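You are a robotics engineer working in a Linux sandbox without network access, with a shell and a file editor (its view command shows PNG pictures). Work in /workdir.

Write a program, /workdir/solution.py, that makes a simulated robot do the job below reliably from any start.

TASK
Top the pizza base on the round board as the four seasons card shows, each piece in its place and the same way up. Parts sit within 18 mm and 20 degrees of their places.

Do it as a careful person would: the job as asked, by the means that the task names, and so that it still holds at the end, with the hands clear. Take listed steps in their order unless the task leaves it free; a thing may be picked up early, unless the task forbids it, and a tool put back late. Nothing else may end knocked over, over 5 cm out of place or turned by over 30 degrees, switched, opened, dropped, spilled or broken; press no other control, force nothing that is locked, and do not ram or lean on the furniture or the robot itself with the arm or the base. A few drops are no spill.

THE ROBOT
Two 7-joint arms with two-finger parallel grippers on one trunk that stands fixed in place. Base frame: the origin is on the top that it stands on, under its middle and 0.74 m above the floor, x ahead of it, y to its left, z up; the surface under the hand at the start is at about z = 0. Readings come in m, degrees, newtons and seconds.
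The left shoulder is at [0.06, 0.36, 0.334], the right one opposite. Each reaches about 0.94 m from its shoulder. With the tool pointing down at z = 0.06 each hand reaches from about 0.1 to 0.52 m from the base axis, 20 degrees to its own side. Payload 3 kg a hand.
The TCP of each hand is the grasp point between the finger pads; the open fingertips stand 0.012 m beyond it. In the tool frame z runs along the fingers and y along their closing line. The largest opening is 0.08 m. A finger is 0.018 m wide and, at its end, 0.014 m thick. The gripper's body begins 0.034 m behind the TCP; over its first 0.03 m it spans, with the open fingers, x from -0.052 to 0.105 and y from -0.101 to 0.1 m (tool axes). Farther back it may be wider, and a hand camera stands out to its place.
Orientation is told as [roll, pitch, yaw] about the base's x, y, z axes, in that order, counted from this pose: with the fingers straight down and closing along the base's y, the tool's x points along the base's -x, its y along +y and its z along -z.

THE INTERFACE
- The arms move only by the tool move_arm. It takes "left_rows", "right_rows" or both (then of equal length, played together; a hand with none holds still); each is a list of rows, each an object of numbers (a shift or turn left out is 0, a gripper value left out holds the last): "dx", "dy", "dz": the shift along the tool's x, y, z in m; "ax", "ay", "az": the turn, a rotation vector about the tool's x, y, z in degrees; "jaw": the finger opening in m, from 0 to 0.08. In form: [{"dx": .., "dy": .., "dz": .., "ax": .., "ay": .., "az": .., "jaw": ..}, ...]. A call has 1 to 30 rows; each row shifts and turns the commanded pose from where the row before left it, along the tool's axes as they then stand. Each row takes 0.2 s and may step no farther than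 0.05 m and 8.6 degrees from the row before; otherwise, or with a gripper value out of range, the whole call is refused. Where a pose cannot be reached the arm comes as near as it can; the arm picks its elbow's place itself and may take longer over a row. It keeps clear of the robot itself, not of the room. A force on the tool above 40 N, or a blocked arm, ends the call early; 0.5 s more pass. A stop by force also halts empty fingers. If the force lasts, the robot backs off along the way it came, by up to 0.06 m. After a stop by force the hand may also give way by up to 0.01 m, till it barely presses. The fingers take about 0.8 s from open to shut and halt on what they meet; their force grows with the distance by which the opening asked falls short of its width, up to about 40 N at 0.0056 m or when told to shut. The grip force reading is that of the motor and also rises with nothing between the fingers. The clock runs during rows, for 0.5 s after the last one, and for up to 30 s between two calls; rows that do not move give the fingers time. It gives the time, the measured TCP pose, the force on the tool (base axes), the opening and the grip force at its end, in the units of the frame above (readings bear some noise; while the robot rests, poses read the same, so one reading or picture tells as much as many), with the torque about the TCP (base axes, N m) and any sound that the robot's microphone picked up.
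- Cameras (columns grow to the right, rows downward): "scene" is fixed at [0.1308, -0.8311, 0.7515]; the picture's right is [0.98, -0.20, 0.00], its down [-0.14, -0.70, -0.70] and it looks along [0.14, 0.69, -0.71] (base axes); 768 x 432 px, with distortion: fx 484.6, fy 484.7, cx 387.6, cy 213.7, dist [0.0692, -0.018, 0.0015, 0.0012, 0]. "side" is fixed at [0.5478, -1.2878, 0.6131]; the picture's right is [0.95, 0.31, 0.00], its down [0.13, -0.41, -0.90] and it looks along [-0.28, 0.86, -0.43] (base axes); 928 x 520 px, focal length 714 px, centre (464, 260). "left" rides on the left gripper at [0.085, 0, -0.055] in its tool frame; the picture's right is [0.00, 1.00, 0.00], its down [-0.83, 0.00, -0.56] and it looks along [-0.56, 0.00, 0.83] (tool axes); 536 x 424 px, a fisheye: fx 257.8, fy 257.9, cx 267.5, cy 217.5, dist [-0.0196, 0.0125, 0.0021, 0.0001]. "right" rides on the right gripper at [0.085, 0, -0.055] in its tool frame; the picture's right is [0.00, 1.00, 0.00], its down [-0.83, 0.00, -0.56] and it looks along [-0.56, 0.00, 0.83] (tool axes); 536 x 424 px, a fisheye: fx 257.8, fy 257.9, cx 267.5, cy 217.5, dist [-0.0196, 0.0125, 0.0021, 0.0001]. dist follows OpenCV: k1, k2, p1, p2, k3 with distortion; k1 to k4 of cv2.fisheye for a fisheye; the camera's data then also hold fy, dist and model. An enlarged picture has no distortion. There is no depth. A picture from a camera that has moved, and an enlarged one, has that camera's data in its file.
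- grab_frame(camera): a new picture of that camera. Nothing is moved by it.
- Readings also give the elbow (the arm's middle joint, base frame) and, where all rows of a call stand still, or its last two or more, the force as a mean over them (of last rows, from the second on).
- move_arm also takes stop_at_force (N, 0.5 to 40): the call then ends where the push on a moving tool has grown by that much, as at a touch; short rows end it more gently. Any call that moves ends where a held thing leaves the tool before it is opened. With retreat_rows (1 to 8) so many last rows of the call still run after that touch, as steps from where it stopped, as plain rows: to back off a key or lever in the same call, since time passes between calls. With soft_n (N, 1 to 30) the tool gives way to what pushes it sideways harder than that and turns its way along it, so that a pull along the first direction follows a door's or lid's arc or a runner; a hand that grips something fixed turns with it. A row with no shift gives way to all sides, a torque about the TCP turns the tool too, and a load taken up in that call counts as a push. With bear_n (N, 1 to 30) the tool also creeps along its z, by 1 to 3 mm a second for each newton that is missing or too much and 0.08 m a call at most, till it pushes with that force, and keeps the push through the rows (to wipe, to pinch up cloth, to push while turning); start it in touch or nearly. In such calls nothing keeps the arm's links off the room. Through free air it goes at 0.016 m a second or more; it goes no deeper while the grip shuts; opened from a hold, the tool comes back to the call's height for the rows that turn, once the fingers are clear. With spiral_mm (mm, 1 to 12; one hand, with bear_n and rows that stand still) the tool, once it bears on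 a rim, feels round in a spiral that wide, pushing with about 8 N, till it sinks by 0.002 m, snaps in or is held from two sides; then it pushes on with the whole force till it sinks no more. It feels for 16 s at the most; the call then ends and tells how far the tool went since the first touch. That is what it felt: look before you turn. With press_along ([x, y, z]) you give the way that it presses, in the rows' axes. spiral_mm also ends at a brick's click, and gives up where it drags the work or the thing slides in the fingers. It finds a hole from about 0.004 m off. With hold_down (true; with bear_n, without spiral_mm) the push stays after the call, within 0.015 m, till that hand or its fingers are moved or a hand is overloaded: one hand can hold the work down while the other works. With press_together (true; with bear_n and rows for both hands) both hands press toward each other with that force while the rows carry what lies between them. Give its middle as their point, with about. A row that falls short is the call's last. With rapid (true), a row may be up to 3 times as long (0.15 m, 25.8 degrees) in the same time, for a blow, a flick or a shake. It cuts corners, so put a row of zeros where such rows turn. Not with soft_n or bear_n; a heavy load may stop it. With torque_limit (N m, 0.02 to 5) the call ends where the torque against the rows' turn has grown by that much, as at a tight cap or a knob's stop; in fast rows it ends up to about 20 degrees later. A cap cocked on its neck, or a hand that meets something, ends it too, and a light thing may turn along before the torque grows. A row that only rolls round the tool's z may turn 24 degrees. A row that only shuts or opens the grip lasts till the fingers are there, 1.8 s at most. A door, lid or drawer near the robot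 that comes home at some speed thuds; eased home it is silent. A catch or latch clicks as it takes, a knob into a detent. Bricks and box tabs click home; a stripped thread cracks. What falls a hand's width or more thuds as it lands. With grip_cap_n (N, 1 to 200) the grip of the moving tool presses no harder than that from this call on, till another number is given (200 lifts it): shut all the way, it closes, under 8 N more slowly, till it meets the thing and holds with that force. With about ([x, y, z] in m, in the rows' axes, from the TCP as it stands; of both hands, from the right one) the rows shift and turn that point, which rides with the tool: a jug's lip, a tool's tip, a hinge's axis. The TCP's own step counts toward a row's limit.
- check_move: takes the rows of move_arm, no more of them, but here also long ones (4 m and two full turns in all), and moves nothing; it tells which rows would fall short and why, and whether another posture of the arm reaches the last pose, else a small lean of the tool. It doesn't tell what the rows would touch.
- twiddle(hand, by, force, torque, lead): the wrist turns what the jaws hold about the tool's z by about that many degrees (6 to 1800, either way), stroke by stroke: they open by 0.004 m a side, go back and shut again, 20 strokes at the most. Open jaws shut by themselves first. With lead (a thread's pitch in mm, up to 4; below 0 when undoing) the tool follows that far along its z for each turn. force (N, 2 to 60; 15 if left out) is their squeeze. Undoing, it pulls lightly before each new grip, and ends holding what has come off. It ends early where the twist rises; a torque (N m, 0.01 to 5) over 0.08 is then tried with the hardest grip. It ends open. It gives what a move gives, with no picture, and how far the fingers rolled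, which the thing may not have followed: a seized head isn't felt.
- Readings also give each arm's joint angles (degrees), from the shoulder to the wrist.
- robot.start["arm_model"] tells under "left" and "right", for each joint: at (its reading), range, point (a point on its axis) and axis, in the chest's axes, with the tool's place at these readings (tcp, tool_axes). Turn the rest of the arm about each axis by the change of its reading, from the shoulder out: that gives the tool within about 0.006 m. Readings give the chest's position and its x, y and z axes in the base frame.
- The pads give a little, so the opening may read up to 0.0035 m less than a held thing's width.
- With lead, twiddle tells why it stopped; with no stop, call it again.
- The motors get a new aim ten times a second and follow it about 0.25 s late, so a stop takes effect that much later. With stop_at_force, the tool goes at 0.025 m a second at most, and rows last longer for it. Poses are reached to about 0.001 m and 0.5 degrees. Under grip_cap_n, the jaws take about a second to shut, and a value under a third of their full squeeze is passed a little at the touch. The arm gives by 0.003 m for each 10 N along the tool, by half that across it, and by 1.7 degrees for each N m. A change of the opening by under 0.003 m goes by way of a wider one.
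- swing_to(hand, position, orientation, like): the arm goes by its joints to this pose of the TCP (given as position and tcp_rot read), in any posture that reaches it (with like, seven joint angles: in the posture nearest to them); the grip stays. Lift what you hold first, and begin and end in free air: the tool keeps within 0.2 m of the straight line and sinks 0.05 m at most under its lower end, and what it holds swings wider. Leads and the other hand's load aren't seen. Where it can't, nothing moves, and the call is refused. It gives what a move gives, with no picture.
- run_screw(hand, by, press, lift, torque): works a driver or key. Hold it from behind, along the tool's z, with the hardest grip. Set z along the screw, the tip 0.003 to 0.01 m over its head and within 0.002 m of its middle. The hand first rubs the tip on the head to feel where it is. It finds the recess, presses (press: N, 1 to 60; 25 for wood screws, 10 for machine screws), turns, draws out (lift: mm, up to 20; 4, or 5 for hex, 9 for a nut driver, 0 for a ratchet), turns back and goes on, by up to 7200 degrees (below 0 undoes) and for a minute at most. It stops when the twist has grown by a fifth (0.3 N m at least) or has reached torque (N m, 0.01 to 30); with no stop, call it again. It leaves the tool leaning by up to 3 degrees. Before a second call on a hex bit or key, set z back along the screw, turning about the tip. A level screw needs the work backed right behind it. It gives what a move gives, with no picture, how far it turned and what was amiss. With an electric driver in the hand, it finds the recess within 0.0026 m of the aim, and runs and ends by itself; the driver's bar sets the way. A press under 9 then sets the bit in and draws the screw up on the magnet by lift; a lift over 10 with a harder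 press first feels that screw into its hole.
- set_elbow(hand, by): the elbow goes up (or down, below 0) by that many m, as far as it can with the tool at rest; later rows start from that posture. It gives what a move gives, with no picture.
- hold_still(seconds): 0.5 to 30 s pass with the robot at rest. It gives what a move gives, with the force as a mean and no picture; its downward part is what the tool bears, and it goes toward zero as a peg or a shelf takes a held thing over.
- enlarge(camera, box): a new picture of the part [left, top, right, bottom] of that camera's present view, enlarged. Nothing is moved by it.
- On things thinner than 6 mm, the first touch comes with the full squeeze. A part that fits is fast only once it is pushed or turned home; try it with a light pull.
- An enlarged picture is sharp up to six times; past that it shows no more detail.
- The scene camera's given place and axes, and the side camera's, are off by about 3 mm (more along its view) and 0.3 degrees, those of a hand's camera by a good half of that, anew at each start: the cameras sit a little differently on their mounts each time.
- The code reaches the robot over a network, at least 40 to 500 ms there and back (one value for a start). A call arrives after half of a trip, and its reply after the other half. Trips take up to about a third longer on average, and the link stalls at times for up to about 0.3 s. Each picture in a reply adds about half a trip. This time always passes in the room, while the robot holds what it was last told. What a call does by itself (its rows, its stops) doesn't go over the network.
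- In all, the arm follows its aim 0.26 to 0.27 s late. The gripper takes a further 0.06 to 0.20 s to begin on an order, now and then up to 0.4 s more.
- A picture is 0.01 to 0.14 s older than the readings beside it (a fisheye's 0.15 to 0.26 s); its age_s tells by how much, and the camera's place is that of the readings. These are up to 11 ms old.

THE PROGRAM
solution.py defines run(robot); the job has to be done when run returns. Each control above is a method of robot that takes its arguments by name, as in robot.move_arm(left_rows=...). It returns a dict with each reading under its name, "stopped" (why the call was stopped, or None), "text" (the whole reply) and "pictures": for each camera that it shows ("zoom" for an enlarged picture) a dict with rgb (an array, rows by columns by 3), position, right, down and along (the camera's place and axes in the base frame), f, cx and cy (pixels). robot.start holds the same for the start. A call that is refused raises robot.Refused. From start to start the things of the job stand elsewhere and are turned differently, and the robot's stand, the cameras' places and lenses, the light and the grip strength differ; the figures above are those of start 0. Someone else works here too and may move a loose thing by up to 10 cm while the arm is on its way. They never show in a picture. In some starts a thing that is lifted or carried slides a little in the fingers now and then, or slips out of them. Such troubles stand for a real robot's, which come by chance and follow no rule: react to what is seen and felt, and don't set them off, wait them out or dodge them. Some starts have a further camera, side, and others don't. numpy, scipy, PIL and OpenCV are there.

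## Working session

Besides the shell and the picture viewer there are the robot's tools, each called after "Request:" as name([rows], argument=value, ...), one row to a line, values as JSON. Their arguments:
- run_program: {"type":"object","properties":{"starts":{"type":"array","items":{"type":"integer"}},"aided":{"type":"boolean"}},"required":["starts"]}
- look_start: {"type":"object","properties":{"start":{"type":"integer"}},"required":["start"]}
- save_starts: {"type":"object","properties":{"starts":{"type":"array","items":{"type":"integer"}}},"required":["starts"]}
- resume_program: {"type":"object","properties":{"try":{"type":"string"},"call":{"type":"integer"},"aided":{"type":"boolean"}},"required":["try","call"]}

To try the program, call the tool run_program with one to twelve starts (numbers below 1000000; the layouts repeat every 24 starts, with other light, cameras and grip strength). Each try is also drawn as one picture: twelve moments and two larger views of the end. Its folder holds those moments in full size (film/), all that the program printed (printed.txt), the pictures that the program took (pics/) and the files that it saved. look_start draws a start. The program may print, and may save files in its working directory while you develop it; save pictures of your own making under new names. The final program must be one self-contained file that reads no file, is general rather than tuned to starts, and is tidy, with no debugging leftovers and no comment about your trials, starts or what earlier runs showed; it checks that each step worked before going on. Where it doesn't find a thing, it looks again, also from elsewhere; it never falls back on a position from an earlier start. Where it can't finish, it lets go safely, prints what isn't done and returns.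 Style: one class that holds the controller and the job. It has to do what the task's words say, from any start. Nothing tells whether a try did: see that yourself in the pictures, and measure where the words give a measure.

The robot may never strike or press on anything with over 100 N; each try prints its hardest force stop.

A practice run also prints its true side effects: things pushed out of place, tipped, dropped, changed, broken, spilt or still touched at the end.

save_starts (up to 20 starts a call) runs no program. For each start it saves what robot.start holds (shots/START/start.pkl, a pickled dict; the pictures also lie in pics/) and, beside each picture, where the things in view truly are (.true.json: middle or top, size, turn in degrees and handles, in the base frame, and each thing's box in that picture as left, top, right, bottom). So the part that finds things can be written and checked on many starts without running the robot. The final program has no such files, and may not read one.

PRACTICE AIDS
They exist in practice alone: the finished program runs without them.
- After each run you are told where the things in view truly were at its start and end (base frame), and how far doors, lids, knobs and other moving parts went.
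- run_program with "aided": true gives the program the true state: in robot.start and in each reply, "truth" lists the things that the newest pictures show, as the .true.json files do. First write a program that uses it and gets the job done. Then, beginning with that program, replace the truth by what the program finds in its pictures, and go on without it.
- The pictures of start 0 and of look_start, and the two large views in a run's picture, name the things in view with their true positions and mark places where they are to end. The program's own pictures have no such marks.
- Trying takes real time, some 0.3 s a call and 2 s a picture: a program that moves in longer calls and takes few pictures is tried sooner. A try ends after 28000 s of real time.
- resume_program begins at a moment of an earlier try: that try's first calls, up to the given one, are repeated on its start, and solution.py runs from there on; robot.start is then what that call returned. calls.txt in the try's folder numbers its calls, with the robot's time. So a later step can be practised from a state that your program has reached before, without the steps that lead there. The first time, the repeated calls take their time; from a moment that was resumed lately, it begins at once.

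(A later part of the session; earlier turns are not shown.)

Request:
run_program(starts=[300,301,302,303,304,305,306,307,308,309,310,311])

```text
start 300: the program ran to its end; ended at 632 s after 309 calls; force stops 0; side effects: seasons mozzarella3 broken; picture: runs/054_start300/film.png
truly, at the start (base frame, m): mozzarella slice middle [0.249, -0.457, 0.015], turned -89.0 degrees; sausage slice middle [0.315, -0.456, 0.014], turned -52.0 degrees; sausage slice middle [0.381, -0.455, 0.014], turned -15.0 degrees; sausage slice middle [0.447, -0.453, 0.014], turned 22.0 degrees; mozzarella slice middle [0.226, 0.095, 0.015], turned -32.0 degrees; black olive middle [0.292, 0.093, 0.017], turned 5.0 degrees; black olive middle [0.358, 0.091, 0.017], turned 42.0 degrees; black olive middle [0.424, 0.088, 0.017], turned 79.0 degrees; mozzarella slice middle [0.221, 0.031, 0.015], turned 28.0 degrees; mushroom cap middle [0.287, 0.029, 0.016], turned 65.0 degrees; mushroom cap middle [0.353, 0.027, 0.016], turned 102.0 degrees; mushroom cap middle [0.419, 0.025, 0.016], turned 139.0 degrees; mozzarella slice middle [0.25, -0.393, 0.015], turned 91.0 degrees; tomato half middle [0.316, -0.392, 0.016], turned 128.0 degrees; tomato half middle [0.382, -0.391, 0.016], turned 165.0 degrees; tomato half middle [0.448, -0.389, 0.016], turned -158.0 degrees
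truly, at the end (base frame, m): mozzarella slice middle [0.395, -0.214, 0.027], turned -133.0 degrees; sausage slice middle [0.446, -0.206, 0.026], turned -28.0 degrees; sausage slice middle [0.383, -0.265, 0.026], turned 66.0 degrees; sausage slice middle [0.428, -0.245, 0.026], turned -14.0 degrees; mozzarella slice middle [0.393, -0.15, 0.027], turned -11.0 degrees; black olive middle [0.447, -0.155, 0.029], turned 87.0 degrees; black olive middle [0.387, -0.094, 0.029], turned -94.0 degrees; black olive middle [0.424, -0.117, 0.029], turned 90.0 degrees; mozzarella slice middle [0.327, -0.15, 0.027], turned 29.0 degrees; mushroom cap middle [0.293, -0.114, 0.028], turned 27.0 degrees; mushroom cap middle [0.332, -0.092, 0.028], turned 3.0 degrees; mushroom cap middle [0.274, -0.151, 0.028], turned 147.0 degrees; mozzarella slice middle [0.328, -0.214, 0.027], turned 64.0 degrees; tomato half middle [0.296, -0.242, 0.028], turned 160.0 degrees; tomato half middle [0.333, -0.265, 0.028], turned 174.0 degrees; tomato half middle [0.272, -0.204, 0.028], turned -161.0 degrees
Setback: the mushroom is no longer under the hand.
All 16 pieces lie in their places.

start 301: the program ran to its end; ended at 512 s after 281 calls; force stops 0; side effects: none; picture: runs/054_start301/film.png
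truly, at the start (base frame, m): mozzarella slice middle [0.268, -0.465, 0.015], turned -89.0 degrees; sausage slice middle [0.334, -0.464, 0.014], turned -52.0 degrees; sausage slice middle [0.4, -0.463, 0.014], turned -15.0 degrees; sausage slice middle [0.466, -0.463, 0.014], turned 22.0 degrees; mozzarella slice middle [0.279, 0.104, 0.015], turned -29.0 degrees; black olive middle [0.345, 0.105, 0.017], turned 8.0 degrees; black olive middle [0.411, 0.107, 0.017], turned 45.0 degrees; black olive middle [0.477, 0.109, 0.017], turned 82.0 degrees; mozzarella slice middle [0.278, 0.04, 0.015], turned 31.0 degrees; mushroom cap middle [0.344, 0.041, 0.016], turned 68.0 degrees; mushroom cap middle [0.41, 0.043, 0.016], turned 105.0 degrees; mushroom cap middle [0.476, 0.045, 0.016], turned 142.0 degrees; mozzarella slice middle [0.27, -0.401, 0.015], turned 91.0 degrees; tomato half middle [0.336, -0.4, 0.016], turned 128.0 degrees; tomato half middle [0.402, -0.399, 0.016], turned 165.0 degrees; tomato half middle [0.468, -0.399, 0.016], turned -158.0 degrees
truly, at the end (base frame, m): mozzarella slice middle [0.392, -0.22, 0.027], turned -96.0 degrees; sausage slice middle [0.384, -0.27, 0.026], turned 28.0 degrees; sausage slice middle [0.424, -0.248, 0.026], turned -51.0 degrees; sausage slice middle [0.446, -0.208, 0.026], turned 34.0 degrees; mozzarella slice middle [0.391, -0.15, 0.027], turned -30.0 degrees; black olive middle [0.388, -0.097, 0.029], turned -89.0 degrees; black olive middle [0.425, -0.115, 0.029], turned -91.0 degrees; black olive middle [0.442, -0.156, 0.029], turned 89.0 degrees; mozzarella slice middle [0.326, -0.151, 0.027], turned 33.0 degrees; mushroom cap middle [0.295, -0.118, 0.028], turned 33.0 degrees; mushroom cap middle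 [0.334, -0.095, 0.028], turned 3.0 degrees; mushroom cap middle [0.269, -0.157, 0.028], turned 156.0 degrees; mozzarella slice middle [0.321, -0.216, 0.027], turned 51.0 degrees; tomato half middle [0.294, -0.248, 0.028], turned 159.0 degrees; tomato half middle [0.332, -0.27, 0.028], turned 177.0 degrees; tomato half middle [0.27, -0.211, 0.028], turned -158.0 degrees
Setback: the mozzarella is no longer under the hand.
All 16 pieces lie in their places.

start 302: the program ran to its end; ended at 493 s after 279 calls; force stops 0; side effects: none; picture: runs/054_start302/film.png
truly, at the start (base frame, m): mozzarella slice middle [0.24, -0.459, 0.015], turned -98.0 degrees; sausage slice middle [0.306, -0.468, 0.014], turned -61.0 degrees; sausage slice middle [0.371, -0.476, 0.014], turned -24.0 degrees; sausage slice middle [0.436, -0.485, 0.014], turned 13.0 degrees; mozzarella slice middle [0.215, 0.104, 0.015], turned -35.0 degrees; black olive middle [0.281, 0.098, 0.017], turned 2.0 degrees; black olive middle [0.346, 0.092, 0.017], turned 39.0 degrees; black olive middle [0.412, 0.086, 0.017], turned 76.0 degrees; mozzarella slice middle [0.206, 0.041, 0.015], turned 25.0 degrees; mushroom cap middle [0.272, 0.035, 0.016], turned 62.0 degrees; mushroom cap middle [0.338, 0.029, 0.016], turned 99.0 degrees; mushroom cap middle [0.403, 0.023, 0.016], turned 136.0 degrees; mozzarella slice middle [0.252, -0.396, 0.015], turned 82.0 degrees; tomato half middle [0.317, -0.405, 0.016], turned 119.0 degrees; tomato half middle [0.383, -0.413, 0.016], turned 156.0 degrees; tomato half middle [0.448, -0.422, 0.016], turned -167.0 degrees
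truly, at the end (base frame, m): mozzarella slice middle [0.388, -0.219, 0.027], turned -142.0 degrees; sausage slice middle [0.382, -0.272, 0.026], turned 19.0 degrees; sausage slice middle [0.42, -0.25, 0.026], turned -60.0 degrees; sausage slice middle [0.444, -0.214, 0.026], turned 20.0 degrees; mozzarella slice middle [0.389, -0.151, 0.027], turned -15.0 degrees; black olive middle [0.445, -0.158, 0.029], turned 93.0 degrees; black olive middle [0.384, -0.097, 0.029], turned -91.0 degrees; black olive middle [0.421, -0.12, 0.029], turned 90.0 degrees; mozzarella slice middle [0.323, -0.151, 0.027], turned 41.0 degrees; mushroom cap middle [0.269, -0.159, 0.028], turned 78.0 degrees; mushroom cap middle [0.29, -0.114, 0.028], turned 64.0 degrees; mushroom cap middle [0.33, -0.097, 0.028], turned 28.0 degrees; mozzarella slice middle [0.321, -0.218, 0.027], turned 50.0 degrees; tomato half middle [0.293, -0.254, 0.028], turned 151.0 degrees; tomato half middle [0.329, -0.275, 0.028], turned 163.0 degrees; tomato half middle [0.271, -0.215, 0.028], turned -167.0 degrees
All 16 pieces lie in their places.

start 303: the program ran to its end; ended at 547 s after 284 calls; force stops 0; side effects: none; picture: runs/054_start303/film.png
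truly, at the start (base frame, m): mozzarella slice middle [0.243, -0.457, 0.015], turned -97.0 degrees; sausage slice middle [0.309, -0.465, 0.014], turned -60.0 degrees; sausage slice middle [0.374, -0.472, 0.014], turned -23.0 degrees; sausage slice middle [0.44, -0.48, 0.014], turned 14.0 degrees; mozzarella slice middle [0.26, 0.104, 0.015], turned -31.0 degrees; black olive middle [0.326, 0.102, 0.017], turned 6.0 degrees; black olive middle [0.392, 0.101, 0.017], turned 43.0 degrees; black olive middle [0.458, 0.099, 0.017], turned 80.0 degrees; mozzarella slice middle [0.256, 0.04, 0.015], turned 29.0 degrees; mushroom cap middle [0.322, 0.038, 0.016], turned 66.0 degrees; mushroom cap middle [0.388, 0.037, 0.016], turned 103.0 degrees; mushroom cap middle [0.454, 0.035, 0.016], turned 140.0 degrees; mozzarella slice middle [0.254, -0.394, 0.015], turned 83.0 degrees; tomato half middle [0.319, -0.402, 0.016], turned 120.0 degrees; tomato half middle [0.385, -0.409, 0.016], turned 157.0 degrees; tomato half middle [0.45, -0.417, 0.016], turned -166.0 degrees
truly, at the end (base frame, m): mozzarella slice middle [0.39, -0.217, 0.027], turned -116.0 degrees; sausage slice middle [0.384, -0.269, 0.026], turned 20.0 degrees; sausage slice middle [0.423, -0.25, 0.026], turned -59.0 degrees; sausage slice middle [0.444, -0.212, 0.026], turned 30.0 degrees; mozzarella slice middle [0.389, -0.152, 0.027], turned -31.0 degrees; black olive middle [0.444, -0.158, 0.029], turned 90.0 degrees; black olive middle [0.384, -0.095, 0.029], turned -91.0 degrees; black olive middle [0.422, -0.119, 0.029], turned 90.0 degrees; mozzarella slice middle [0.322, -0.152, 0.027], turned 57.0 degrees; mushroom cap middle [0.291, -0.118, 0.028], turned 29.0 degrees; mushroom cap middle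 [0.329, -0.097, 0.028], turned -1.0 degrees; mushroom cap middle [0.267, -0.159, 0.028], turned 157.0 degrees; mozzarella slice middle [0.328, -0.218, 0.027], turned 47.0 degrees; tomato half middle [0.293, -0.247, 0.028], turned 152.0 degrees; tomato half middle [0.331, -0.272, 0.028], turned 158.0 degrees; tomato half middle [0.27, -0.21, 0.028], turned -170.0 degrees
Setback: the olive is no longer under the hand.
All 16 pieces lie in their places.

start 304: the program ran to its end; ended at 536 s after 278 calls; force stops 0; side effects: none; picture: runs/054_start304/film.png
truly, at the start (base frame, m): mozzarella slice middle [0.24, -0.456, 0.015], turned -96.0 degrees; sausage slice middle [0.306, -0.463, 0.014], turned -59.0 degrees; sausage slice middle [0.372, -0.47, 0.014], turned -22.0 degrees; sausage slice middle [0.437, -0.477, 0.014], turned 15.0 degrees; mozzarella slice middle [0.254, 0.114, 0.015], turned -34.0 degrees; black olive middle [0.32, 0.11, 0.017], turned 3.0 degrees; black olive middle [0.386, 0.106, 0.017], turned 40.0 degrees; black olive middle [0.452, 0.102, 0.017], turned 77.0 degrees; mozzarella slice middle [0.247, 0.05, 0.015], turned 26.0 degrees; mushroom cap middle [0.313, 0.046, 0.016], turned 63.0 degrees; mushroom cap middle [0.379, 0.042, 0.016], turned 100.0 degrees; mushroom cap middle [0.445, 0.038, 0.016], turned 137.0 degrees; mozzarella slice middle [0.25, -0.393, 0.015], turned 84.0 degrees; tomato half middle [0.316, -0.4, 0.016], turned 121.0 degrees; tomato half middle [0.381, -0.406, 0.016], turned 158.0 degrees; tomato half middle [0.447, -0.413, 0.016], turned -165.0 degrees
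truly, at the end (base frame, m): mozzarella slice middle [0.39, -0.215, 0.027], turned -122.0 degrees; sausage slice middle [0.385, -0.266, 0.026], turned 25.0 degrees; sausage slice middle [0.425, -0.248, 0.026], turned -58.0 degrees; sausage slice middle [0.446, -0.209, 0.026], turned 28.0 degrees; mozzarella slice middle [0.39, -0.151, 0.027], turned -33.0 degrees; black olive middle [0.444, -0.155, 0.029], turned -88.0 degrees; black olive middle [0.383, -0.098, 0.029], turned -88.0 degrees; black olive middle [0.423, -0.119, 0.029], turned 88.0 degrees; mozzarella slice middle [0.325, -0.15, 0.027], turned 27.0 degrees; mushroom cap middle [0.291, -0.12, 0.028], turned 28.0 degrees; mushroom cap middle [0.332, -0.097, 0.028], turned 3.0 degrees; mushroom cap middle [0.269, -0.159, 0.028], turned 158.0 degrees; mozzarella slice middle [0.324, -0.217, 0.027], turned 48.0 degrees; tomato half middle [0.296, -0.246, 0.028], turned 161.0 degrees; tomato half middle [0.333, -0.268, 0.028], turned 123.0 degrees; tomato half middle [0.272, -0.209, 0.028], turned -166.0 degrees
Setback: the mozzarella is no longer under the hand.
All 16 pieces lie in their places.

start 305: the program ran to its end; ended at 600 s after 271 calls; force stops 0; side effects: none; picture: runs/054_start305/film.png
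truly, at the start (base frame, m): mozzarella slice middle [0.242, -0.465, 0.015], turned -88.0 degrees; sausage slice middle [0.308, -0.463, 0.014], turned -51.0 degrees; sausage slice middle [0.374, -0.461, 0.014], turned -14.0 degrees; sausage slice middle [0.44, -0.459, 0.014], turned 23.0 degrees; mozzarella slice middle [0.19, 0.116, 0.015], turned -33.0 degrees; black olive middle [0.256, 0.112, 0.017], turned 4.0 degrees; black olive middle [0.322, 0.109, 0.017], turned 41.0 degrees; black olive middle [0.388, 0.105, 0.017], turned 78.0 degrees; mozzarella slice middle [0.183, 0.052, 0.015], turned 27.0 degrees; mushroom cap middle [0.249, 0.049, 0.016], turned 64.0 degrees; mushroom cap middle [0.315, 0.045, 0.016], turned 101.0 degrees; mushroom cap middle [0.381, 0.041, 0.016], turned 138.0 degrees; mozzarella slice middle [0.243, -0.401, 0.015], turned 92.0 degrees; tomato half middle [0.309, -0.399, 0.016], turned 129.0 degrees; tomato half middle [0.375, -0.397, 0.016], turned 166.0 degrees; tomato half middle [0.441, -0.395, 0.016], turned -157.0 degrees
truly, at the end (base frame, m): mozzarella slice middle [0.389, -0.217, 0.027], turned -108.0 degrees; sausage slice middle [0.444, -0.212, 0.026], turned -35.0 degrees; sausage slice middle [0.385, -0.272, 0.026], turned 66.0 degrees; sausage slice middle [0.42, -0.247, 0.026], turned -13.0 degrees; mozzarella slice middle [0.39, -0.152, 0.027], turned -57.0 degrees; black olive middle [0.442, -0.158, 0.029], turned -89.0 degrees; black olive middle [0.384, -0.099, 0.029], turned -91.0 degrees; black olive middle [0.419, -0.124, 0.029], turned 90.0 degrees; mozzarella slice middle [0.323, -0.154, 0.027], turned 51.0 degrees; mushroom cap middle [0.272, -0.158, 0.028], turned 81.0 degrees; mushroom cap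 middle [0.294, -0.122, 0.028], turned 66.0 degrees; mushroom cap middle [0.33, -0.098, 0.028], turned 34.0 degrees; mozzarella slice middle [0.323, -0.217, 0.027], turned 65.0 degrees; tomato half middle [0.295, -0.252, 0.028], turned 162.0 degrees; tomato half middle [0.332, -0.271, 0.028], turned 175.0 degrees; tomato half middle [0.27, -0.211, 0.028], turned -156.0 degrees
All 16 pieces lie in their places.

start 306: the program ran to its end; ended at 700 s after 320 calls; force stops 0; side effects: none; picture: runs/054_start306/film.png
truly, at the start (base frame, m): mozzarella slice middle [0.229, -0.481, 0.015], turned -88.0 degrees; sausage slice middle [0.295, -0.479, 0.014], turned -51.0 degrees; sausage slice middle [0.361, -0.477, 0.014], turned -14.0 degrees; sausage slice middle [0.427, -0.474, 0.014], turned 23.0 degrees; mozzarella slice middle [0.225, 0.114, 0.015], turned -35.0 degrees; black olive middle [0.291, 0.108, 0.017], turned 2.0 degrees; black olive middle [0.356, 0.102, 0.017], turned 39.0 degrees; black olive middle [0.422, 0.096, 0.017], turned 76.0 degrees; mozzarella slice middle [0.216, 0.05, 0.015], turned 25.0 degrees; mushroom cap middle [0.282, 0.044, 0.016], turned 62.0 degrees; mushroom cap middle [0.347, 0.038, 0.016], turned 99.0 degrees; mushroom cap middle [0.413, 0.032, 0.016], turned 136.0 degrees; mozzarella slice middle [0.23, -0.417, 0.015], turned 92.0 degrees; tomato half middle [0.296, -0.415, 0.016], turned 129.0 degrees; tomato half middle [0.362, -0.413, 0.016], turned 166.0 degrees; tomato half middle [0.428, -0.41, 0.016], turned -157.0 degrees
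truly, at the end (base frame, m): mozzarella slice middle [0.393, -0.211, 0.027], turned -115.0 degrees; sausage slice middle [0.448, -0.202, 0.026], turned -27.0 degrees; sausage slice middle [0.388, -0.265, 0.026], turned 66.0 degrees; sausage slice middle [0.427, -0.239, 0.026], turned -13.0 degrees; mozzarella slice middle [0.392, -0.147, 0.027], turned -15.0 degrees; black olive middle [0.445, -0.152, 0.029], turned 91.0 degrees; black olive middle [0.386, -0.093, 0.029], turned -89.0 degrees; black olive middle [0.424, -0.113, 0.029], turned 92.0 degrees; mozzarella slice middle [0.328, -0.148, 0.027], turned 31.0 degrees; mushroom cap middle [0.297, -0.118, 0.028], turned 26.0 degrees; mushroom cap middle [0.334, -0.093, 0.028], turned -1.0 degrees; mushroom cap middle [0.275, -0.151, 0.028], turned 152.0 degrees; mozzarella slice middle [0.331, -0.211, 0.027], turned 69.0 degrees; tomato half middle [0.299, -0.241, 0.028], turned 161.0 degrees; tomato half middle [0.336, -0.262, 0.028], turned 170.0 degrees; tomato half middle [0.277, -0.205, 0.028], turned -164.0 degrees
Setback: the mozzarella is no longer under the hand.
All 16 pieces lie in their places.

start 307: the program ran to its end; ended at 606 s after 301 calls; force stops 0; side effects: none; picture: runs/054_start307/film.png
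truly, at the start (base frame, m): mozzarella slice middle [0.243, -0.456, 0.015], turned -94.0 degrees; sausage slice middle [0.309, -0.461, 0.014], turned -57.0 degrees; sausage slice middle [0.375, -0.465, 0.014], turned -20.0 degrees; sausage slice middle [0.441, -0.469, 0.014], turned 17.0 degrees; mozzarella slice middle [0.25, 0.12, 0.015], turned -31.0 degrees; black olive middle [0.316, 0.119, 0.017], turned 6.0 degrees; black olive middle [0.382, 0.117, 0.017], turned 43.0 degrees; black olive middle [0.448, 0.116, 0.017], turned 80.0 degrees; mozzarella slice middle [0.246, 0.056, 0.015], turned 29.0 degrees; mushroom cap middle [0.312, 0.055, 0.016], turned 66.0 degrees; mushroom cap middle [0.378, 0.054, 0.016], turned 103.0 degrees; mushroom cap middle [0.444, 0.052, 0.016], turned 140.0 degrees; mozzarella slice middle [0.25, -0.393, 0.015], turned 86.0 degrees; tomato half middle [0.316, -0.397, 0.016], turned 123.0 degrees; tomato half middle [0.382, -0.401, 0.016], turned 160.0 degrees; tomato half middle [0.448, -0.405, 0.016], turned -163.0 degrees
truly, at the end (base frame, m): mozzarella slice middle [0.388, -0.217, 0.027], turned -116.0 degrees; sausage slice middle [0.439, -0.211, 0.026], turned -33.0 degrees; sausage slice middle [0.382, -0.266, 0.026], turned 57.0 degrees; sausage slice middle [0.421, -0.249, 0.026], turned -19.0 degrees; mozzarella slice middle [0.385, -0.155, 0.027], turned 4.0 degrees; black olive middle [0.442, -0.16, 0.029], turned 89.0 degrees; black olive middle [0.384, -0.104, 0.029], turned -89.0 degrees; black olive middle [0.416, -0.124, 0.029], turned 88.0 degrees; mozzarella slice middle [0.329, -0.156, 0.027], turned 31.0 degrees; mushroom cap middle [0.295, -0.124, 0.028], turned 31.0 degrees; mushroom cap middle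 [0.332, -0.099, 0.028], turned 0.0 degrees; mushroom cap middle [0.271, -0.161, 0.028], turned 157.0 degrees; mozzarella slice middle [0.325, -0.219, 0.027], turned 55.0 degrees; tomato half middle [0.293, -0.244, 0.028], turned 155.0 degrees; tomato half middle [0.33, -0.269, 0.028], turned -120.0 degrees; tomato half middle [0.27, -0.211, 0.028], turned -167.0 degrees
Setback: the mozzarella slipped from the fingers.
All 16 pieces lie in their places.

start 308: the program ran to its end; ended at 553 s after 284 calls; force stops 0; side effects: none; picture: runs/054_start308/film.png
truly, at the start (base frame, m): mozzarella slice middle [0.247, -0.476, 0.015], turned -86.0 degrees; sausage slice middle [0.313, -0.471, 0.014], turned -49.0 degrees; sausage slice middle [0.379, -0.467, 0.014], turned -12.0 degrees; sausage slice middle [0.445, -0.463, 0.014], turned 25.0 degrees; mozzarella slice middle [0.235, 0.09, 0.015], turned -29.0 degrees; black olive middle [0.301, 0.092, 0.017], turned 8.0 degrees; black olive middle [0.367, 0.093, 0.017], turned 45.0 degrees; black olive middle [0.433, 0.094, 0.017], turned 82.0 degrees; mozzarella slice middle [0.233, 0.026, 0.015], turned 31.0 degrees; mushroom cap middle [0.299, 0.028, 0.016], turned 68.0 degrees; mushroom cap middle [0.365, 0.029, 0.016], turned 105.0 degrees; mushroom cap middle [0.431, 0.03, 0.016], turned 142.0 degrees; mozzarella slice middle [0.246, -0.412, 0.015], turned 94.0 degrees; tomato half middle [0.312, -0.407, 0.016], turned 131.0 degrees; tomato half middle [0.377, -0.403, 0.016], turned 168.0 degrees; tomato half middle [0.443, -0.399, 0.016], turned -155.0 degrees
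truly, at the end (base frame, m): mozzarella slice middle [0.388, -0.216, 0.027], turned -80.0 degrees; sausage slice middle [0.444, -0.212, 0.026], turned -29.0 degrees; sausage slice middle [0.383, -0.267, 0.026], turned 64.0 degrees; sausage slice middle [0.421, -0.249, 0.026], turned -11.0 degrees; mozzarella slice middle [0.388, -0.153, 0.027], turned -25.0 degrees; black olive middle [0.441, -0.158, 0.029], turned 89.0 degrees; black olive middle [0.381, -0.096, 0.029], turned -91.0 degrees; black olive middle [0.418, -0.121, 0.029], turned 89.0 degrees; mozzarella slice middle [0.327, -0.154, 0.027], turned 32.0 degrees; mushroom cap middle [0.292, -0.122, 0.028], turned 33.0 degrees; mushroom cap middle [0.328, -0.098, 0.028], turned 2.0 degrees; mushroom cap middle [0.267, -0.161, 0.028], turned 159.0 degrees; mozzarella slice middle [0.324, -0.216, 0.027], turned 63.0 degrees; tomato half middle [0.293, -0.246, 0.028], turned 163.0 degrees; tomato half middle [0.33, -0.27, 0.028], turned 177.0 degrees; tomato half middle [0.271, -0.211, 0.028], turned -158.0 degrees
Setback: the mozzarella slipped from the fingers.
All 16 pieces lie in their places.

start 309: the program ran to its end; ended at 643 s after 297 calls; force stops 0; side effects: none; picture: runs/054_start309/film.png
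truly, at the start (base frame, m): mozzarella slice middle [0.262, -0.464, 0.015], turned -93.0 degrees; sausage slice middle [0.328, -0.468, 0.014], turned -56.0 degrees; sausage slice middle [0.394, -0.472, 0.014], turned -19.0 degrees; sausage slice middle [0.46, -0.476, 0.014], turned 18.0 degrees; mozzarella slice middle [0.276, 0.109, 0.015], turned -37.0 degrees; black olive middle [0.341, 0.101, 0.017], turned 0.0 degrees; black olive middle [0.407, 0.093, 0.017], turned 37.0 degrees; black olive middle [0.472, 0.086, 0.017], turned 74.0 degrees; mozzarella slice middle [0.265, 0.046, 0.015], turned 23.0 degrees; mushroom cap middle [0.331, 0.038, 0.016], turned 60.0 degrees; mushroom cap middle [0.396, 0.03, 0.016], turned 97.0 degrees; mushroom cap middle [0.462, 0.022, 0.016], turned 134.0 degrees; mozzarella slice middle [0.269, -0.4, 0.015], turned 87.0 degrees; tomato half middle [0.335, -0.404, 0.016], turned 124.0 degrees; tomato half middle [0.401, -0.408, 0.016], turned 161.0 degrees; tomato half middle [0.467, -0.412, 0.016], turned -162.0 degrees
truly, at the end (base frame, m): mozzarella slice middle [0.391, -0.217, 0.027], turned -138.0 degrees; sausage slice middle [0.383, -0.27, 0.026], turned 20.0 degrees; sausage slice middle [0.421, -0.251, 0.026], turned -51.0 degrees; sausage slice middle [0.443, -0.21, 0.026], turned 29.0 degrees; mozzarella slice middle [0.388, -0.155, 0.027], turned -36.0 degrees; black olive middle [0.441, -0.16, 0.029], turned -90.0 degrees; black olive middle [0.383, -0.099, 0.029], turned -92.0 degrees; black olive middle [0.42, -0.124, 0.029], turned 93.0 degrees; mozzarella slice middle [0.323, -0.153, 0.027], turned 24.0 degrees; mushroom cap middle [0.29, -0.122, 0.028], turned 26.0 degrees; mushroom cap middle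 [0.329, -0.099, 0.028], turned -2.0 degrees; mushroom cap middle [0.268, -0.159, 0.028], turned 152.0 degrees; mozzarella slice middle [0.321, -0.217, 0.027], turned 55.0 degrees; tomato half middle [0.297, -0.251, 0.028], turned 156.0 degrees; tomato half middle [0.33, -0.272, 0.028], turned 165.0 degrees; tomato half middle [0.271, -0.212, 0.028], turned -162.0 degrees
Setback: the sausage is no longer under the hand.
All 16 pieces lie in their places.

start 310: the program ran to its end; ended at 629 s after 315 calls; force stops 0; side effects: none; picture: runs/054_start310/film.png
truly, at the start (base frame, m): mozzarella slice middle [0.263, -0.473, 0.015], turned -85.0 degrees; sausage slice middle [0.328, -0.468, 0.014], turned -48.0 degrees; sausage slice middle [0.394, -0.463, 0.014], turned -11.0 degrees; sausage slice middle [0.46, -0.457, 0.014], turned 26.0 degrees; mozzarella slice middle [0.261, 0.116, 0.015], turned -32.0 degrees; black olive middle [0.327, 0.114, 0.017], turned 5.0 degrees; black olive middle [0.393, 0.111, 0.017], turned 42.0 degrees; black olive middle [0.459, 0.109, 0.017], turned 79.0 degrees; mozzarella slice middle [0.256, 0.052, 0.015], turned 28.0 degrees; mushroom cap middle [0.321, 0.05, 0.016], turned 65.0 degrees; mushroom cap middle [0.387, 0.048, 0.016], turned 102.0 degrees; mushroom cap middle [0.453, 0.045, 0.016], turned 139.0 degrees; mozzarella slice middle [0.26, -0.409, 0.015], turned 95.0 degrees; tomato half middle [0.326, -0.404, 0.016], turned 132.0 degrees; tomato half middle [0.392, -0.398, 0.016], turned 169.0 degrees; tomato half middle [0.458, -0.393, 0.016], turned -154.0 degrees
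truly, at the end (base frame, m): mozzarella slice middle [0.388, -0.218, 0.027], turned -131.0 degrees; sausage slice middle [0.444, -0.211, 0.026], turned -36.0 degrees; sausage slice middle [0.383, -0.269, 0.026], turned 65.0 degrees; sausage slice middle [0.42, -0.25, 0.026], turned -9.0 degrees; mozzarella slice middle [0.389, -0.152, 0.027], turned 1.0 degrees; black olive middle [0.442, -0.16, 0.029], turned -89.0 degrees; black olive middle [0.382, -0.099, 0.029], turned -89.0 degrees; black olive middle [0.419, -0.121, 0.029], turned 89.0 degrees; mozzarella slice middle [0.324, -0.152, 0.027], turned 29.0 degrees; mushroom cap middle [0.295, -0.121, 0.028], turned 29.0 degrees; mushroom cap middle [0.328, -0.101, 0.028], turned -2.0 degrees; mushroom cap middle [0.273, -0.158, 0.028], turned 151.0 degrees; mozzarella slice middle [0.323, -0.218, 0.027], turned 55.0 degrees; tomato half middle [0.292, -0.248, 0.028], turned 164.0 degrees; tomato half middle [0.333, -0.271, 0.028], turned 178.0 degrees; tomato half middle [0.269, -0.211, 0.028], turned -161.0 degrees
Setback: the mozzarella is no longer under the hand.
Setback: the mozzarella slipped from the fingers.
All 16 pieces lie in their places.

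start 311: the program ran to its end; ended at 545 s after 278 calls; force stops 0; side effects: seasons mozzarella2 broken; seasons mozzarella3 broken; picture: runs/054_start311/film.png
truly, at the start (base frame, m): mozzarella slice middle [0.262, -0.47, 0.015], turned -87.0 degrees; sausage slice middle [0.328, -0.467, 0.014], turned -50.0 degrees; sausage slice middle [0.394, -0.463, 0.014], turned -13.0 degrees; sausage slice middle [0.46, -0.46, 0.014], turned 24.0 degrees; mozzarella slice middle [0.192, 0.087, 0.015], turned -24.0 degrees; black olive middle [0.258, 0.094, 0.017], turned 13.0 degrees; black olive middle [0.324, 0.101, 0.017], turned 50.0 degrees; black olive middle [0.389, 0.107, 0.017], turned 87.0 degrees; mozzarella slice middle [0.196, 0.023, 0.015], turned 36.0 degrees; mushroom cap middle [0.262, 0.03, 0.016], turned 73.0 degrees; mushroom cap middle [0.327, 0.037, 0.016], turned 110.0 degrees; mushroom cap middle [0.393, 0.043, 0.016], turned 147.0 degrees; mozzarella slice middle [0.262, -0.406, 0.015], turned 93.0 degrees; tomato half middle [0.328, -0.403, 0.016], turned 130.0 degrees; tomato half middle [0.393, -0.399, 0.016], turned 167.0 degrees; tomato half middle [0.459, -0.396, 0.016], turned -156.0 degrees
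truly, at the end (base frame, m): mozzarella slice middle [0.39, -0.222, 0.027], turned -131.0 degrees; sausage slice middle [0.448, -0.215, 0.026], turned -30.0 degrees; sausage slice middle [0.385, -0.275, 0.026], turned 63.0 degrees; sausage slice middle [0.422, -0.253, 0.026], turned -11.0 degrees; mozzarella slice middle [0.388, -0.159, 0.027], turned -3.0 degrees; black olive middle [0.443, -0.166, 0.029], turned 86.0 degrees; black olive middle [0.381, -0.101, 0.029], turned 91.0 degrees; black olive middle [0.419, -0.128, 0.029], turned 89.0 degrees; mozzarella slice middle [0.326, -0.155, 0.027], turned 72.0 degrees; mushroom cap middle [0.291, -0.129, 0.028], turned 36.0 degrees; mushroom cap middle [0.329, -0.103, 0.028], turned 8.0 degrees; mushroom cap middle [0.269, -0.166, 0.028], turned 163.0 degrees; mozzarella slice middle [0.327, -0.224, 0.027], turned 58.0 degrees; tomato half middle [0.294, -0.254, 0.028], turned 162.0 degrees; tomato half middle [0.334, -0.277, 0.028], turned 128.0 degrees; tomato half middle [0.272, -0.215, 0.028], turned -160.0 degrees
All 16 pieces lie in their places.
```

```bash
cd /workdir; ls -t tmp | head -70 | tr '\n' ' '; echo; ls runs | sed 's/_start.*//' | uniq -c | awk '{printf "%s:%s ",$2,$1}'; echo; ls runs/054_start311; head -30 runs/054_start311/calls.txt | tr '\n' ';'
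```

```text
src_053 v.png dev_log.py elbows.py dev_truth.py src_before_perch hardv.png hardv.py hard.pkl hard.py probe_drop.py cardv.png ol.png probe_c.py probe_ab.py edit.py card2.pkl card2.py card1.png card1.py probe_scatter2.py set old probe_mozz2.py mstat.py probe_wedge.py e3.py e.out a.png ev.pkl plans.py zerr.py score.py build.sh c11.py c10.py c9.py c8.py c7.py c6.py c5.pkl c5.py c4.py c3.py c2.py c1.pkl c1.py e2.py e1.py det0.py t16.py t15.py t14.py t13.py t12.py t11.py t10.py t9.py t8.py t7.py t6.py prep.py probe_saus.py grips.py probe_mozz.py probe_jaw.py probe_scatter.py t5.py t4.py t3.py 
004:1 005:1 006:4 007:1 008:1 009:1 010:1 011:1 012:1 013:1 014:8 015:2 016:1 017:1 018:2 019:3 020:2 021:1 022:3 023:2 024:3 025:4 026:1 027:2 028:4 029:12 030:10 032:2 033:6 034:2 035:3 036:2 037:1 038:1 039:6 040:3 041:4 042:6 043:8 044:6 045:10 046:1 047:1 048:1 049:1 050:1 051:1 052:1 053:8 054:12 
calls.txt
film
film.png
pics
printed.txt
solution.py
1 1.5 s move_arm;2 4.4 s move_arm;3 4.6 s grab_frame;4 7.0 s move_arm;5 7.3 s grab_frame;6 9.6 s move_arm;7 9.8 s grab_frame;8 12.6 s move_arm;9 12.8 s grab_frame;10 17.7 s move_arm;11 17.9 s grab_frame;12 19.9 s move_arm;13 20.1 s grab_frame;14 25.6 s move_arm;15 29.1 s move_arm;16 29.3 s grab_frame;17 34.4 s move_arm;18 34.6 s grab_frame;19 36.4 s move_arm;20 36.6 s grab_frame;21 42.1 s move_arm;22 42.4 s grab_frame;23 45.6 s move_arm;24 45.8 s grab_frame;25 48.7 s move_arm;26 50.9 s move_arm;27 52.2 s move_arm;28 54.2 s move_arm;29 55.3 s move_arm;30 57.8 s move_arm;
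```

```bash
cd /workdir/tmp; for f in probe_mozz.py probe_mozz2.py probe_ab.py probe_c.py probe_wedge.py probe_jaw.py mstat.py; do echo "#### $f"; cat $f; done
```

```text
#### probe_mozz.py

class Probe(Dev):
    USE_TRUTH = True
    def run(self):
        self.find_pizza(); self.look(self.pizza.xy, 0.2)
        for hand in self.SIDES: self.trays[hand] = Record(xy=self.pizza.xy + (0, 0.26 * self.SIDES[hand]), angle=0)
        pieces = sorted((p for p in self.pieces if p.kind == 'mozzarella'), key=lambda p: -p.xy[1])
        for piece, mode in zip(pieces, '1230'):
            hand = 'left' if piece.xy[1] > self.pizza.xy[1] else 'right'
            self.work_with(hand)
            piece.floor = self.TRAY_Z
            out = [mode + ':']
            def note(tag=''):
                out.append('%s%.1f/%.1f%s' % (tag, self.gap(hand) * 1000, self.state[hand + '_grip_force'], '!' if self.state['stopped'] else ''))
            for i in range(6):
                plan = self.plan_transfer(hand, piece, piece.xy, 0)
                self.grips += [Record(hand=hand, xy=piece.xy, yaw=plan.take_yaw)] * 3
                pose = lambda z: self.grip_pose(plan.origin, z, plan.take_yaw, plan.lean)
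                self.move(hand, self.route(hand, self.pose(hand), pose(0.03)), jaw=0.051); self.move(hand, [pose(plan.take_z)], step=0.005, stop_at_force=3)
                self.move(hand, [], jaw=0, grip_cap_n=1); note()
                self.move(hand, [pose(0.05), pose(0.05) + (0.04, 0, 0, 0, 0), pose(0.05)], step=0.025, rest=12); note('^')
                self.move(hand, [pose(plan.take_z + 0.001)], step=0.01); out.append('%.1f;' % (self.gap(hand) * 1000))
                self.move(hand, [], jaw=0.044); self.move(hand, [pose(0.035)])
                T = self.robot.last.get('truth'); T = T['things'] if isinstance(T, dict) else T
                if self.gap(hand) and '^0.' in out[-2]: break
            print(' '.join(out))
        self.park(self.hand)

def run(robot):
    Probe(Logged(robot)).run()
#### probe_mozz2.py

import time
class Probe(Dev):
    USE_TRUTH = True
    def run(self):
        self.find_pizza(); self.look(self.pizza.xy, 0.2)
        for hand in self.SIDES: self.trays[hand] = Record(xy=self.pizza.xy + (0, 0.26 * self.SIDES[hand]), angle=0)
        pieces = sorted((p for p in self.pieces if p.kind == 'mozzarella'), key=lambda p: -p.xy[1])
        f = open('closures.txt', 'w')
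        for n, piece in enumerate(pieces):
            hand = 'left' if piece.xy[1] > self.pizza.xy[1] else 'right'
            self.work_with(hand)
            piece.floor = self.TRAY_Z
            plan = self.plan_transfer(hand, piece, piece.xy, 0)
            pose = lambda z: self.grip_pose(plan.origin, z, plan.take_yaw, plan.lean)
            self.move(hand, self.route(hand, self.pose(hand), pose(0.03)), jaw=0.051, grip_cap_n=200)
            self.move(hand, [pose(plan.take_z + 0.0005)], step=0.003, stop_at_force=3)
            def rd():
                dt = self.state['t'] - self.t0; self.t0 = self.state['t']
                return '%.1f:%.1f/%.1f' % (dt, self.gap(hand) * 1000, self.state[hand + '_grip_force'])
            sign = 1
            for i in range(10):
                self.move(hand, [], jaw=0.058); self.t0 = self.state['t']
                sign = -sign
                self.state = self.robot.move_arm(**{hand + '_rows': [{'dx': 0.0005 * sign, 'jaw': 0.0}]}, grip_cap_n=1)
                out = [rd()]
                time.sleep(3.0); self.t0 += 3
                for k in range(3):
                    sign = -sign
                    self.state = self.robot.move_arm(**{hand + '_rows': [{'dx': 0.0005 * sign}]})
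                    out.append(rd())
                f.write('%s %d %s\n' % (hand, i, ' '.join(out))); f.flush()
                if self.gap(hand) < 0.030: break
            self.move(hand, [], jaw=0.044); self.move(hand, [pose(0.035)])
        self.park(self.hand)

def run(robot):
    Probe(Logged(robot)).run()
#### probe_ab.py

class Probe(Dev):
    USE_TRUTH = True
    MODES = dict(A=(1, 0.0, True), B=(1, 0.0305, True), C=(1, 0.0, False), D=(1, 0.028, True))
    def run(self):
        self.find_pizza(); self.look(self.pizza.xy, 0.2)
        for hand in self.SIDES: self.trays[hand] = Record(xy=self.pizza.xy + (0, 0.26 * self.SIDES[hand]), angle=0)
        def slices():
            T = self.robot.last.get('truth'); T = T['things'] if isinstance(T, dict) else T
            return [t for t in T if 'mozz' in t['name']]
        self.pieces = []
        for hand in self.SIDES:
            self.work_with(hand); self.look(self.pizza.xy + (-0.07, 0.26 * self.SIDES[hand]), 0.2)
        pieces = sorted((p for p in self.pieces if p.kind == 'mozzarella'), key=lambda p: -p.xy[1])
        f = open('closures.txt', 'w')
        k = int(abs(self.robot.start['pictures']['scene']['position'][0]) * 1e4) + SHIFT
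        for n, piece in enumerate(pieces):
            hand = 'left' if piece.xy[1] > self.pizza.xy[1] else 'right'
            self.work_with(hand); piece.floor = self.TRAY_Z
            mode = ORDER[(n + k) % len(ORDER)]; cap, jaw, repeat = self.MODES[mode]
            plan = self.plan_transfer(hand, piece, piece.xy, 0)
            lows = []; slips = 0
            def rd(): return '%.1f/%.1f%s' % (self.gap(hand) * 1000, self.grip_force(hand), '!' if self.state['stopped'] else '')
            for i in range(CYCLES):
                pose = lambda z: self.grip_pose(piece.xy, z, plan.take_yaw, plan.lean)
                self.move(hand, self.route(hand, self.pose(hand), pose(0.035)) if i == 0 else [pose(0.035)], jaw=0.051, grip_cap_n=200, rest=2)
                if i % 4 == 0 or lost:
                    self.robot.grab_frame(camera=hand)
                    t = min(slices(), key=lambda t: np.linalg.norm(t['centre'][:2] - piece.xy), default=None)
                    if t is None or t['tilt'] > 20 and t['tilt'] < 160 or np.linalg.norm(t['centre'][:2] - piece.xy) > 0.02: f.write('gone\n'); break
                    piece.xy = np.array(t['centre'][:2]); self.move(hand, [pose(0.035)])
                self.move(hand, [pose(plan.take_z + 0.0003)], step=0.005, stop_at_force=3)
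                out = []
                for again in range(8):
                    if again: self.move(hand, [], jaw=0.051)
                    self.move(hand, [], jaw=jaw, grip_cap_n=cap); out.append(rd())
                    dent = 0.037 - self.gap(hand)
                    if not repeat or self.grip_force(hand) > (0.9 if dent > 0.002 else 1.5) or dent > 0.005: break
                self.move(hand, [pose(0.035)], step=0.025); out.append('^' + rd()); low = self.gap(hand)
                self.move(hand, [pose(0.05), pose(0.05) + (0.04, 0, 0, 0, 0), pose(0.035)], step=0.025, rest=3); out.append(rd())
                lost = not 0.027 < self.gap(hand) < 0.038; slips += lost
                if not lost: lows.append(min(low, self.gap(hand)))
                self.move(hand, [pose(0.03 if lost else plan.take_z + 0.001)], step=0.01)
                self.move(hand, [], jaw=0.044)
                f.write('%s %s %d %s%s\n' % (mode, hand, plan.lean, ' '.join(out), ' LOST' * lost)); f.flush()
            print(mode, hand, (piece.xy * 1000).round(), 'n', len(lows), 'slips', slips, 'lowest', (np.sort(lows)[:3] * 1000).round(1))
            self.move(hand, [pose(0.04)])
        self.park(self.hand)
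ORDER, SHIFT, CYCLES = 'AB', 0, 20
def run(robot):
    Probe(Logged(robot)).run()
#### probe_c.py

class Probe(Dev):
    USE_TRUTH = True
    MODES = dict(A=(1, 0.0, True), B=(1, 0.0305, True), C=(1, 0.0, False), D=(1, 0.028, True))
    def run(self):
        self.find_pizza(); self.look(self.pizza.xy, 0.2)
        for hand in self.SIDES: self.trays[hand] = Record(xy=self.pizza.xy + (0, 0.26 * self.SIDES[hand]), angle=0)
        def slices():
            T = self.robot.last.get('truth'); T = T['things'] if isinstance(T, dict) else T
            return [t for t in T if 'mozz' in t['name']]
        self.pieces = []
        for hand in self.SIDES:
            self.work_with(hand); self.look(self.pizza.xy + (-0.07, 0.26 * self.SIDES[hand]), 0.2)
        pieces = sorted((p for p in self.pieces if p.kind == 'mozzarella'), key=lambda p: -p.xy[1])
        f = open('closures.txt', 'w')
        k = int(abs(self.robot.start['pictures']['scene']['position'][0]) * 1e4) + SHIFT
        for n, piece in enumerate(pieces):
            hand = 'left' if piece.xy[1] > self.pizza.xy[1] else 'right'
            self.work_with(hand); piece.floor = self.TRAY_Z
            mode = ORDER[(n + k) % len(ORDER)]; cap, jaw, repeat = self.MODES[mode]
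            plan = self.plan_transfer(hand, piece, piece.xy, 0)
            lows = []; slips = 0
            def rd(): return '%.1f/%.1f%s' % (self.gap(hand) * 1000, self.grip_force(hand), '!' if self.state['stopped'] else '')
            for i in range(CYCLES):
                pose = lambda z: self.grip_pose(piece.xy, z, plan.take_yaw, plan.lean)
                self.move(hand, self.route(hand, self.pose(hand), pose(0.035)) if i == 0 else [pose(0.035)], jaw=0.051, grip_cap_n=200, rest=2)
                if i % 4 == 0 or lost:
                    self.robot.grab_frame(camera=hand)
                    t = min(slices(), key=lambda t: np.linalg.norm(t['centre'][:2] - piece.xy), default=None)
                    if t is None or t['tilt'] > 20 and t['tilt'] < 160 or np.linalg.norm(t['centre'][:2] - piece.xy) > 0.025: f.write('gone\n'); break
                    piece.xy = np.array(t['centre'][:2]); self.move(hand, [pose(0.035)])
                self.move(hand, [pose(plan.take_z + 0.0003)], step=0.005, stop_at_force=3)
                out = []
                for again in range(8):
                    if again: self.move(hand, [], jaw=0.051)
                    self.move(hand, [], jaw=jaw, grip_cap_n=cap); out.append(rd())
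                    dent = 0.037 - self.gap(hand)
                    if not repeat or self.grip_force(hand) > (0.9 if dent > 0.002 else 1.5) or dent > 0.005: break
                self.move(hand, [pose(0.055), pose(0.055) + (0.08, 0, 0, 0, 0), pose(0.055)], step=0.025, rest=2); out.append('^' + rd()); low = self.gap(hand)
                self.move(hand, [pose(0.03)], step=0.025, rest=2); out.append(rd())
                lost = not 0.025 < self.gap(hand) < 0.038; slips += lost
                if not lost: lows.append(min(low, self.gap(hand)))
                self.move(hand, [pose(0.03 if lost else plan.take_z + 0.001)], step=0.005, stop_at_force=3)
                self.move(hand, [], jaw=0.044)
                f.write('%s %s %d %s%s\n' % (mode, hand, plan.lean, ' '.join(out), ' LOST' * lost)); f.flush()
                if not lost and lows[-1] < 0.0295: break
            print(mode, hand, (piece.xy * 1000).round(), 'n', len(lows), 'slips', slips, 'lowest', (np.sort(lows)[:3] * 1000).round(1))
            self.move(hand, [pose(0.04)])
        self.park(self.hand)
ORDER, SHIFT, CYCLES = 'C', 0, 16
def run(robot):
    Probe(Logged(robot)).run()
#### probe_wedge.py

class Probe(Dev):
    USE_TRUTH = True
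    def run(self):
        self.find_pizza(); self.look(self.pizza.xy, 0.2)
        for hand in self.SIDES: self.trays[hand] = Record(xy=self.pizza.xy + (0, 0.26 * self.SIDES[hand]), angle=0)
        pieces = sorted((p for p in self.pieces if p.kind == 'mozzarella'), key=lambda p: -p.xy[1])
        for piece, w in zip(pieces, (0.033, 0.0345, 0.033, 0.0345)):
            hand = 'left' if piece.xy[1] > self.pizza.xy[1] else 'right'
            self.work_with(hand)
            piece.floor = self.TRAY_Z
            out = ['%s %.1f:' % (hand, w * 1000)]
            def note(tag=''):
                out.append('%s%.1f/%.1f%s' % (tag, self.gap(hand) * 1000, self.state[hand + '_grip_force'], '!' if self.state['stopped'] else ''))
            plan = self.plan_transfer(hand, piece, piece.xy, 0)
            pose = lambda z: self.grip_pose(plan.origin, z, plan.take_yaw, plan.lean)
            for i in range(5):
                self.move(hand, self.route(hand, self.pose(hand), pose(0.03)) if i == 0 else [pose(0.03)], jaw=0.051, grip_cap_n=200)
                self.move(hand, [pose(plan.take_z)], step=0.005, stop_at_force=3)
                self.move(hand, [], jaw=0.039); note('c')
                self.move(hand, [pose(0.024)], step=0.005)
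                self.move(hand, [], jaw=w); note('w')
                self.move(hand, [pose(plan.take_z)], step=0.002, stop_at_force=6); note('v')
                out.append('dz%.1f Fz%.1f' % ((self.state[hand + '_position'][2] - pose(plan.take_z)[2]) * 1000, self.state[hand + '_contact_force'][2]))
                self.move(hand, [pose(0.05), pose(0.05) + (0.04, 0, 0, 0, 0), pose(0.05)], step=0.025, rest=6); note('^')
                T = self.robot.last.get('truth'); T = T['things'] if isinstance(T, dict) else T
                z = [t['centre'] for t in T if 'mozz' in t['name'] and np.hypot(*(np.array(t['centre'][:2]) - plan.origin)) < 0.03]
                out.append(str(z))
                self.move(hand, [pose(plan.take_z + 0.001)], step=0.01, stop_at_force=4); out.append('%.1f;\n   ' % (self.gap(hand) * 1000))
                self.move(hand, [], jaw=0.044); self.move(hand, [pose(0.035)])
            print(' '.join(out))
        self.park(self.hand)

def run(robot):
    Probe(Logged(robot)).run()
#### probe_jaw.py
def run(robot):
    def mv(rows, **k):
        s = robot.move_arm(left_rows=rows, **k); return s
    def show(s, t): return '%.1fs %.1f/%.1f' % (s['t'] - t, s['left_finger_gap'] * 1000, s['left_grip_force'])
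    sign = 1
    for cap, jaw in ((1, 0), (2, 0), (4, 0), (7, 0), (20, 0), (1, 0.01), (2, 0.01), (7, 0.01)):
        t = mv([{'jaw': 0.08}], grip_cap_n=200)['t']; t = mv([{'dz': 0.0}])['t']
        out = []
        for i in range(3):
            sign = -sign
            out.append(show(mv([{'dz': 0.002 * sign, 'jaw': jaw}], grip_cap_n=cap), t))
        print(cap, jaw, ' | '.join(out))
    for stepj, dz in ((0.001, 0), (0.001, 0.001), (0.0031, 0), (0.0031, 0.001)):
        t = mv([{'jaw': 0.06}], grip_cap_n=4)['t']; t = mv([{'dz': 0.0}])['t']
        s = mv([{'jaw': 0.06 - stepj * (i + 1), 'dz': dz * (-1) ** i} for i in range(8)])
        print('ramp', stepj, dz, show(s, t), show(mv([{'dz': 0.0}]), t))
    print(s['text'][:900])
#### mstat.py
import glob,re,sys,numpy as np
rows=[]
for f in sorted(sum((glob.glob('runs/%s/log.txt'%a) for a in sys.argv[1:]),[])):
    L=open(f).read().split('\n')
    for i,l in enumerate(L):
        if 'PLAN mozzarella' in l:
            p=l.split(); lean=float(p[p.index('lean')+1])
            cl=[];after=[];slip=False;z=None
            for m in L[i+1:i+45]:
                if 'let_go' in m or 'PLAN' in m: break
                if 'RECOVER' in m: slip='slipped' in m; break
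                g=re.search(r'gap=(\S+) g=(\S+)',m)
                if not g: continue
                v=(float(g[1])*1000,float(g[2]))
                if 'move<shut' in m:
                    if 'cap' in m: cl.append(v); z=float(re.search(r'pos=\[.*, (.*?)\]',m)[1])
                elif cl: after.append(v)
            if cl and after: rows.append((f[5:-8],p[2],lean,z,cl,after,slip))
for hand in('left','right'):
  for lo,hi in((0,0),(6,18),(24,40)):
    R=[r for r in rows if r[1]==hand and lo<=r[2]<=hi]
    if not R: continue
    ok=[r for r in R if not r[6]]
    print(hand,lo,hi,'picks',len(R),'closures',sum(len(r[4]) for r in R),'slips',len(R)-len(ok))
    print('   ',' '.join('%.1f/%.1f'%v for v in sorted(min(r[5]) for r in ok)))
print()
S=sorted(rows,key=lambda r:(r[4][-1][1]>2.6,-r[4][-1][0]))
print(' | '.join('%.1f/%.1f>%s%s'%(*r[4][-1],','.join('%.1f'%a[0] for k,a in enumerate(r[5]) if k==0 or abs(a[0]-r[5][k-1][0])>0.6),' SLIP' if r[6] else '') for r in S))
```

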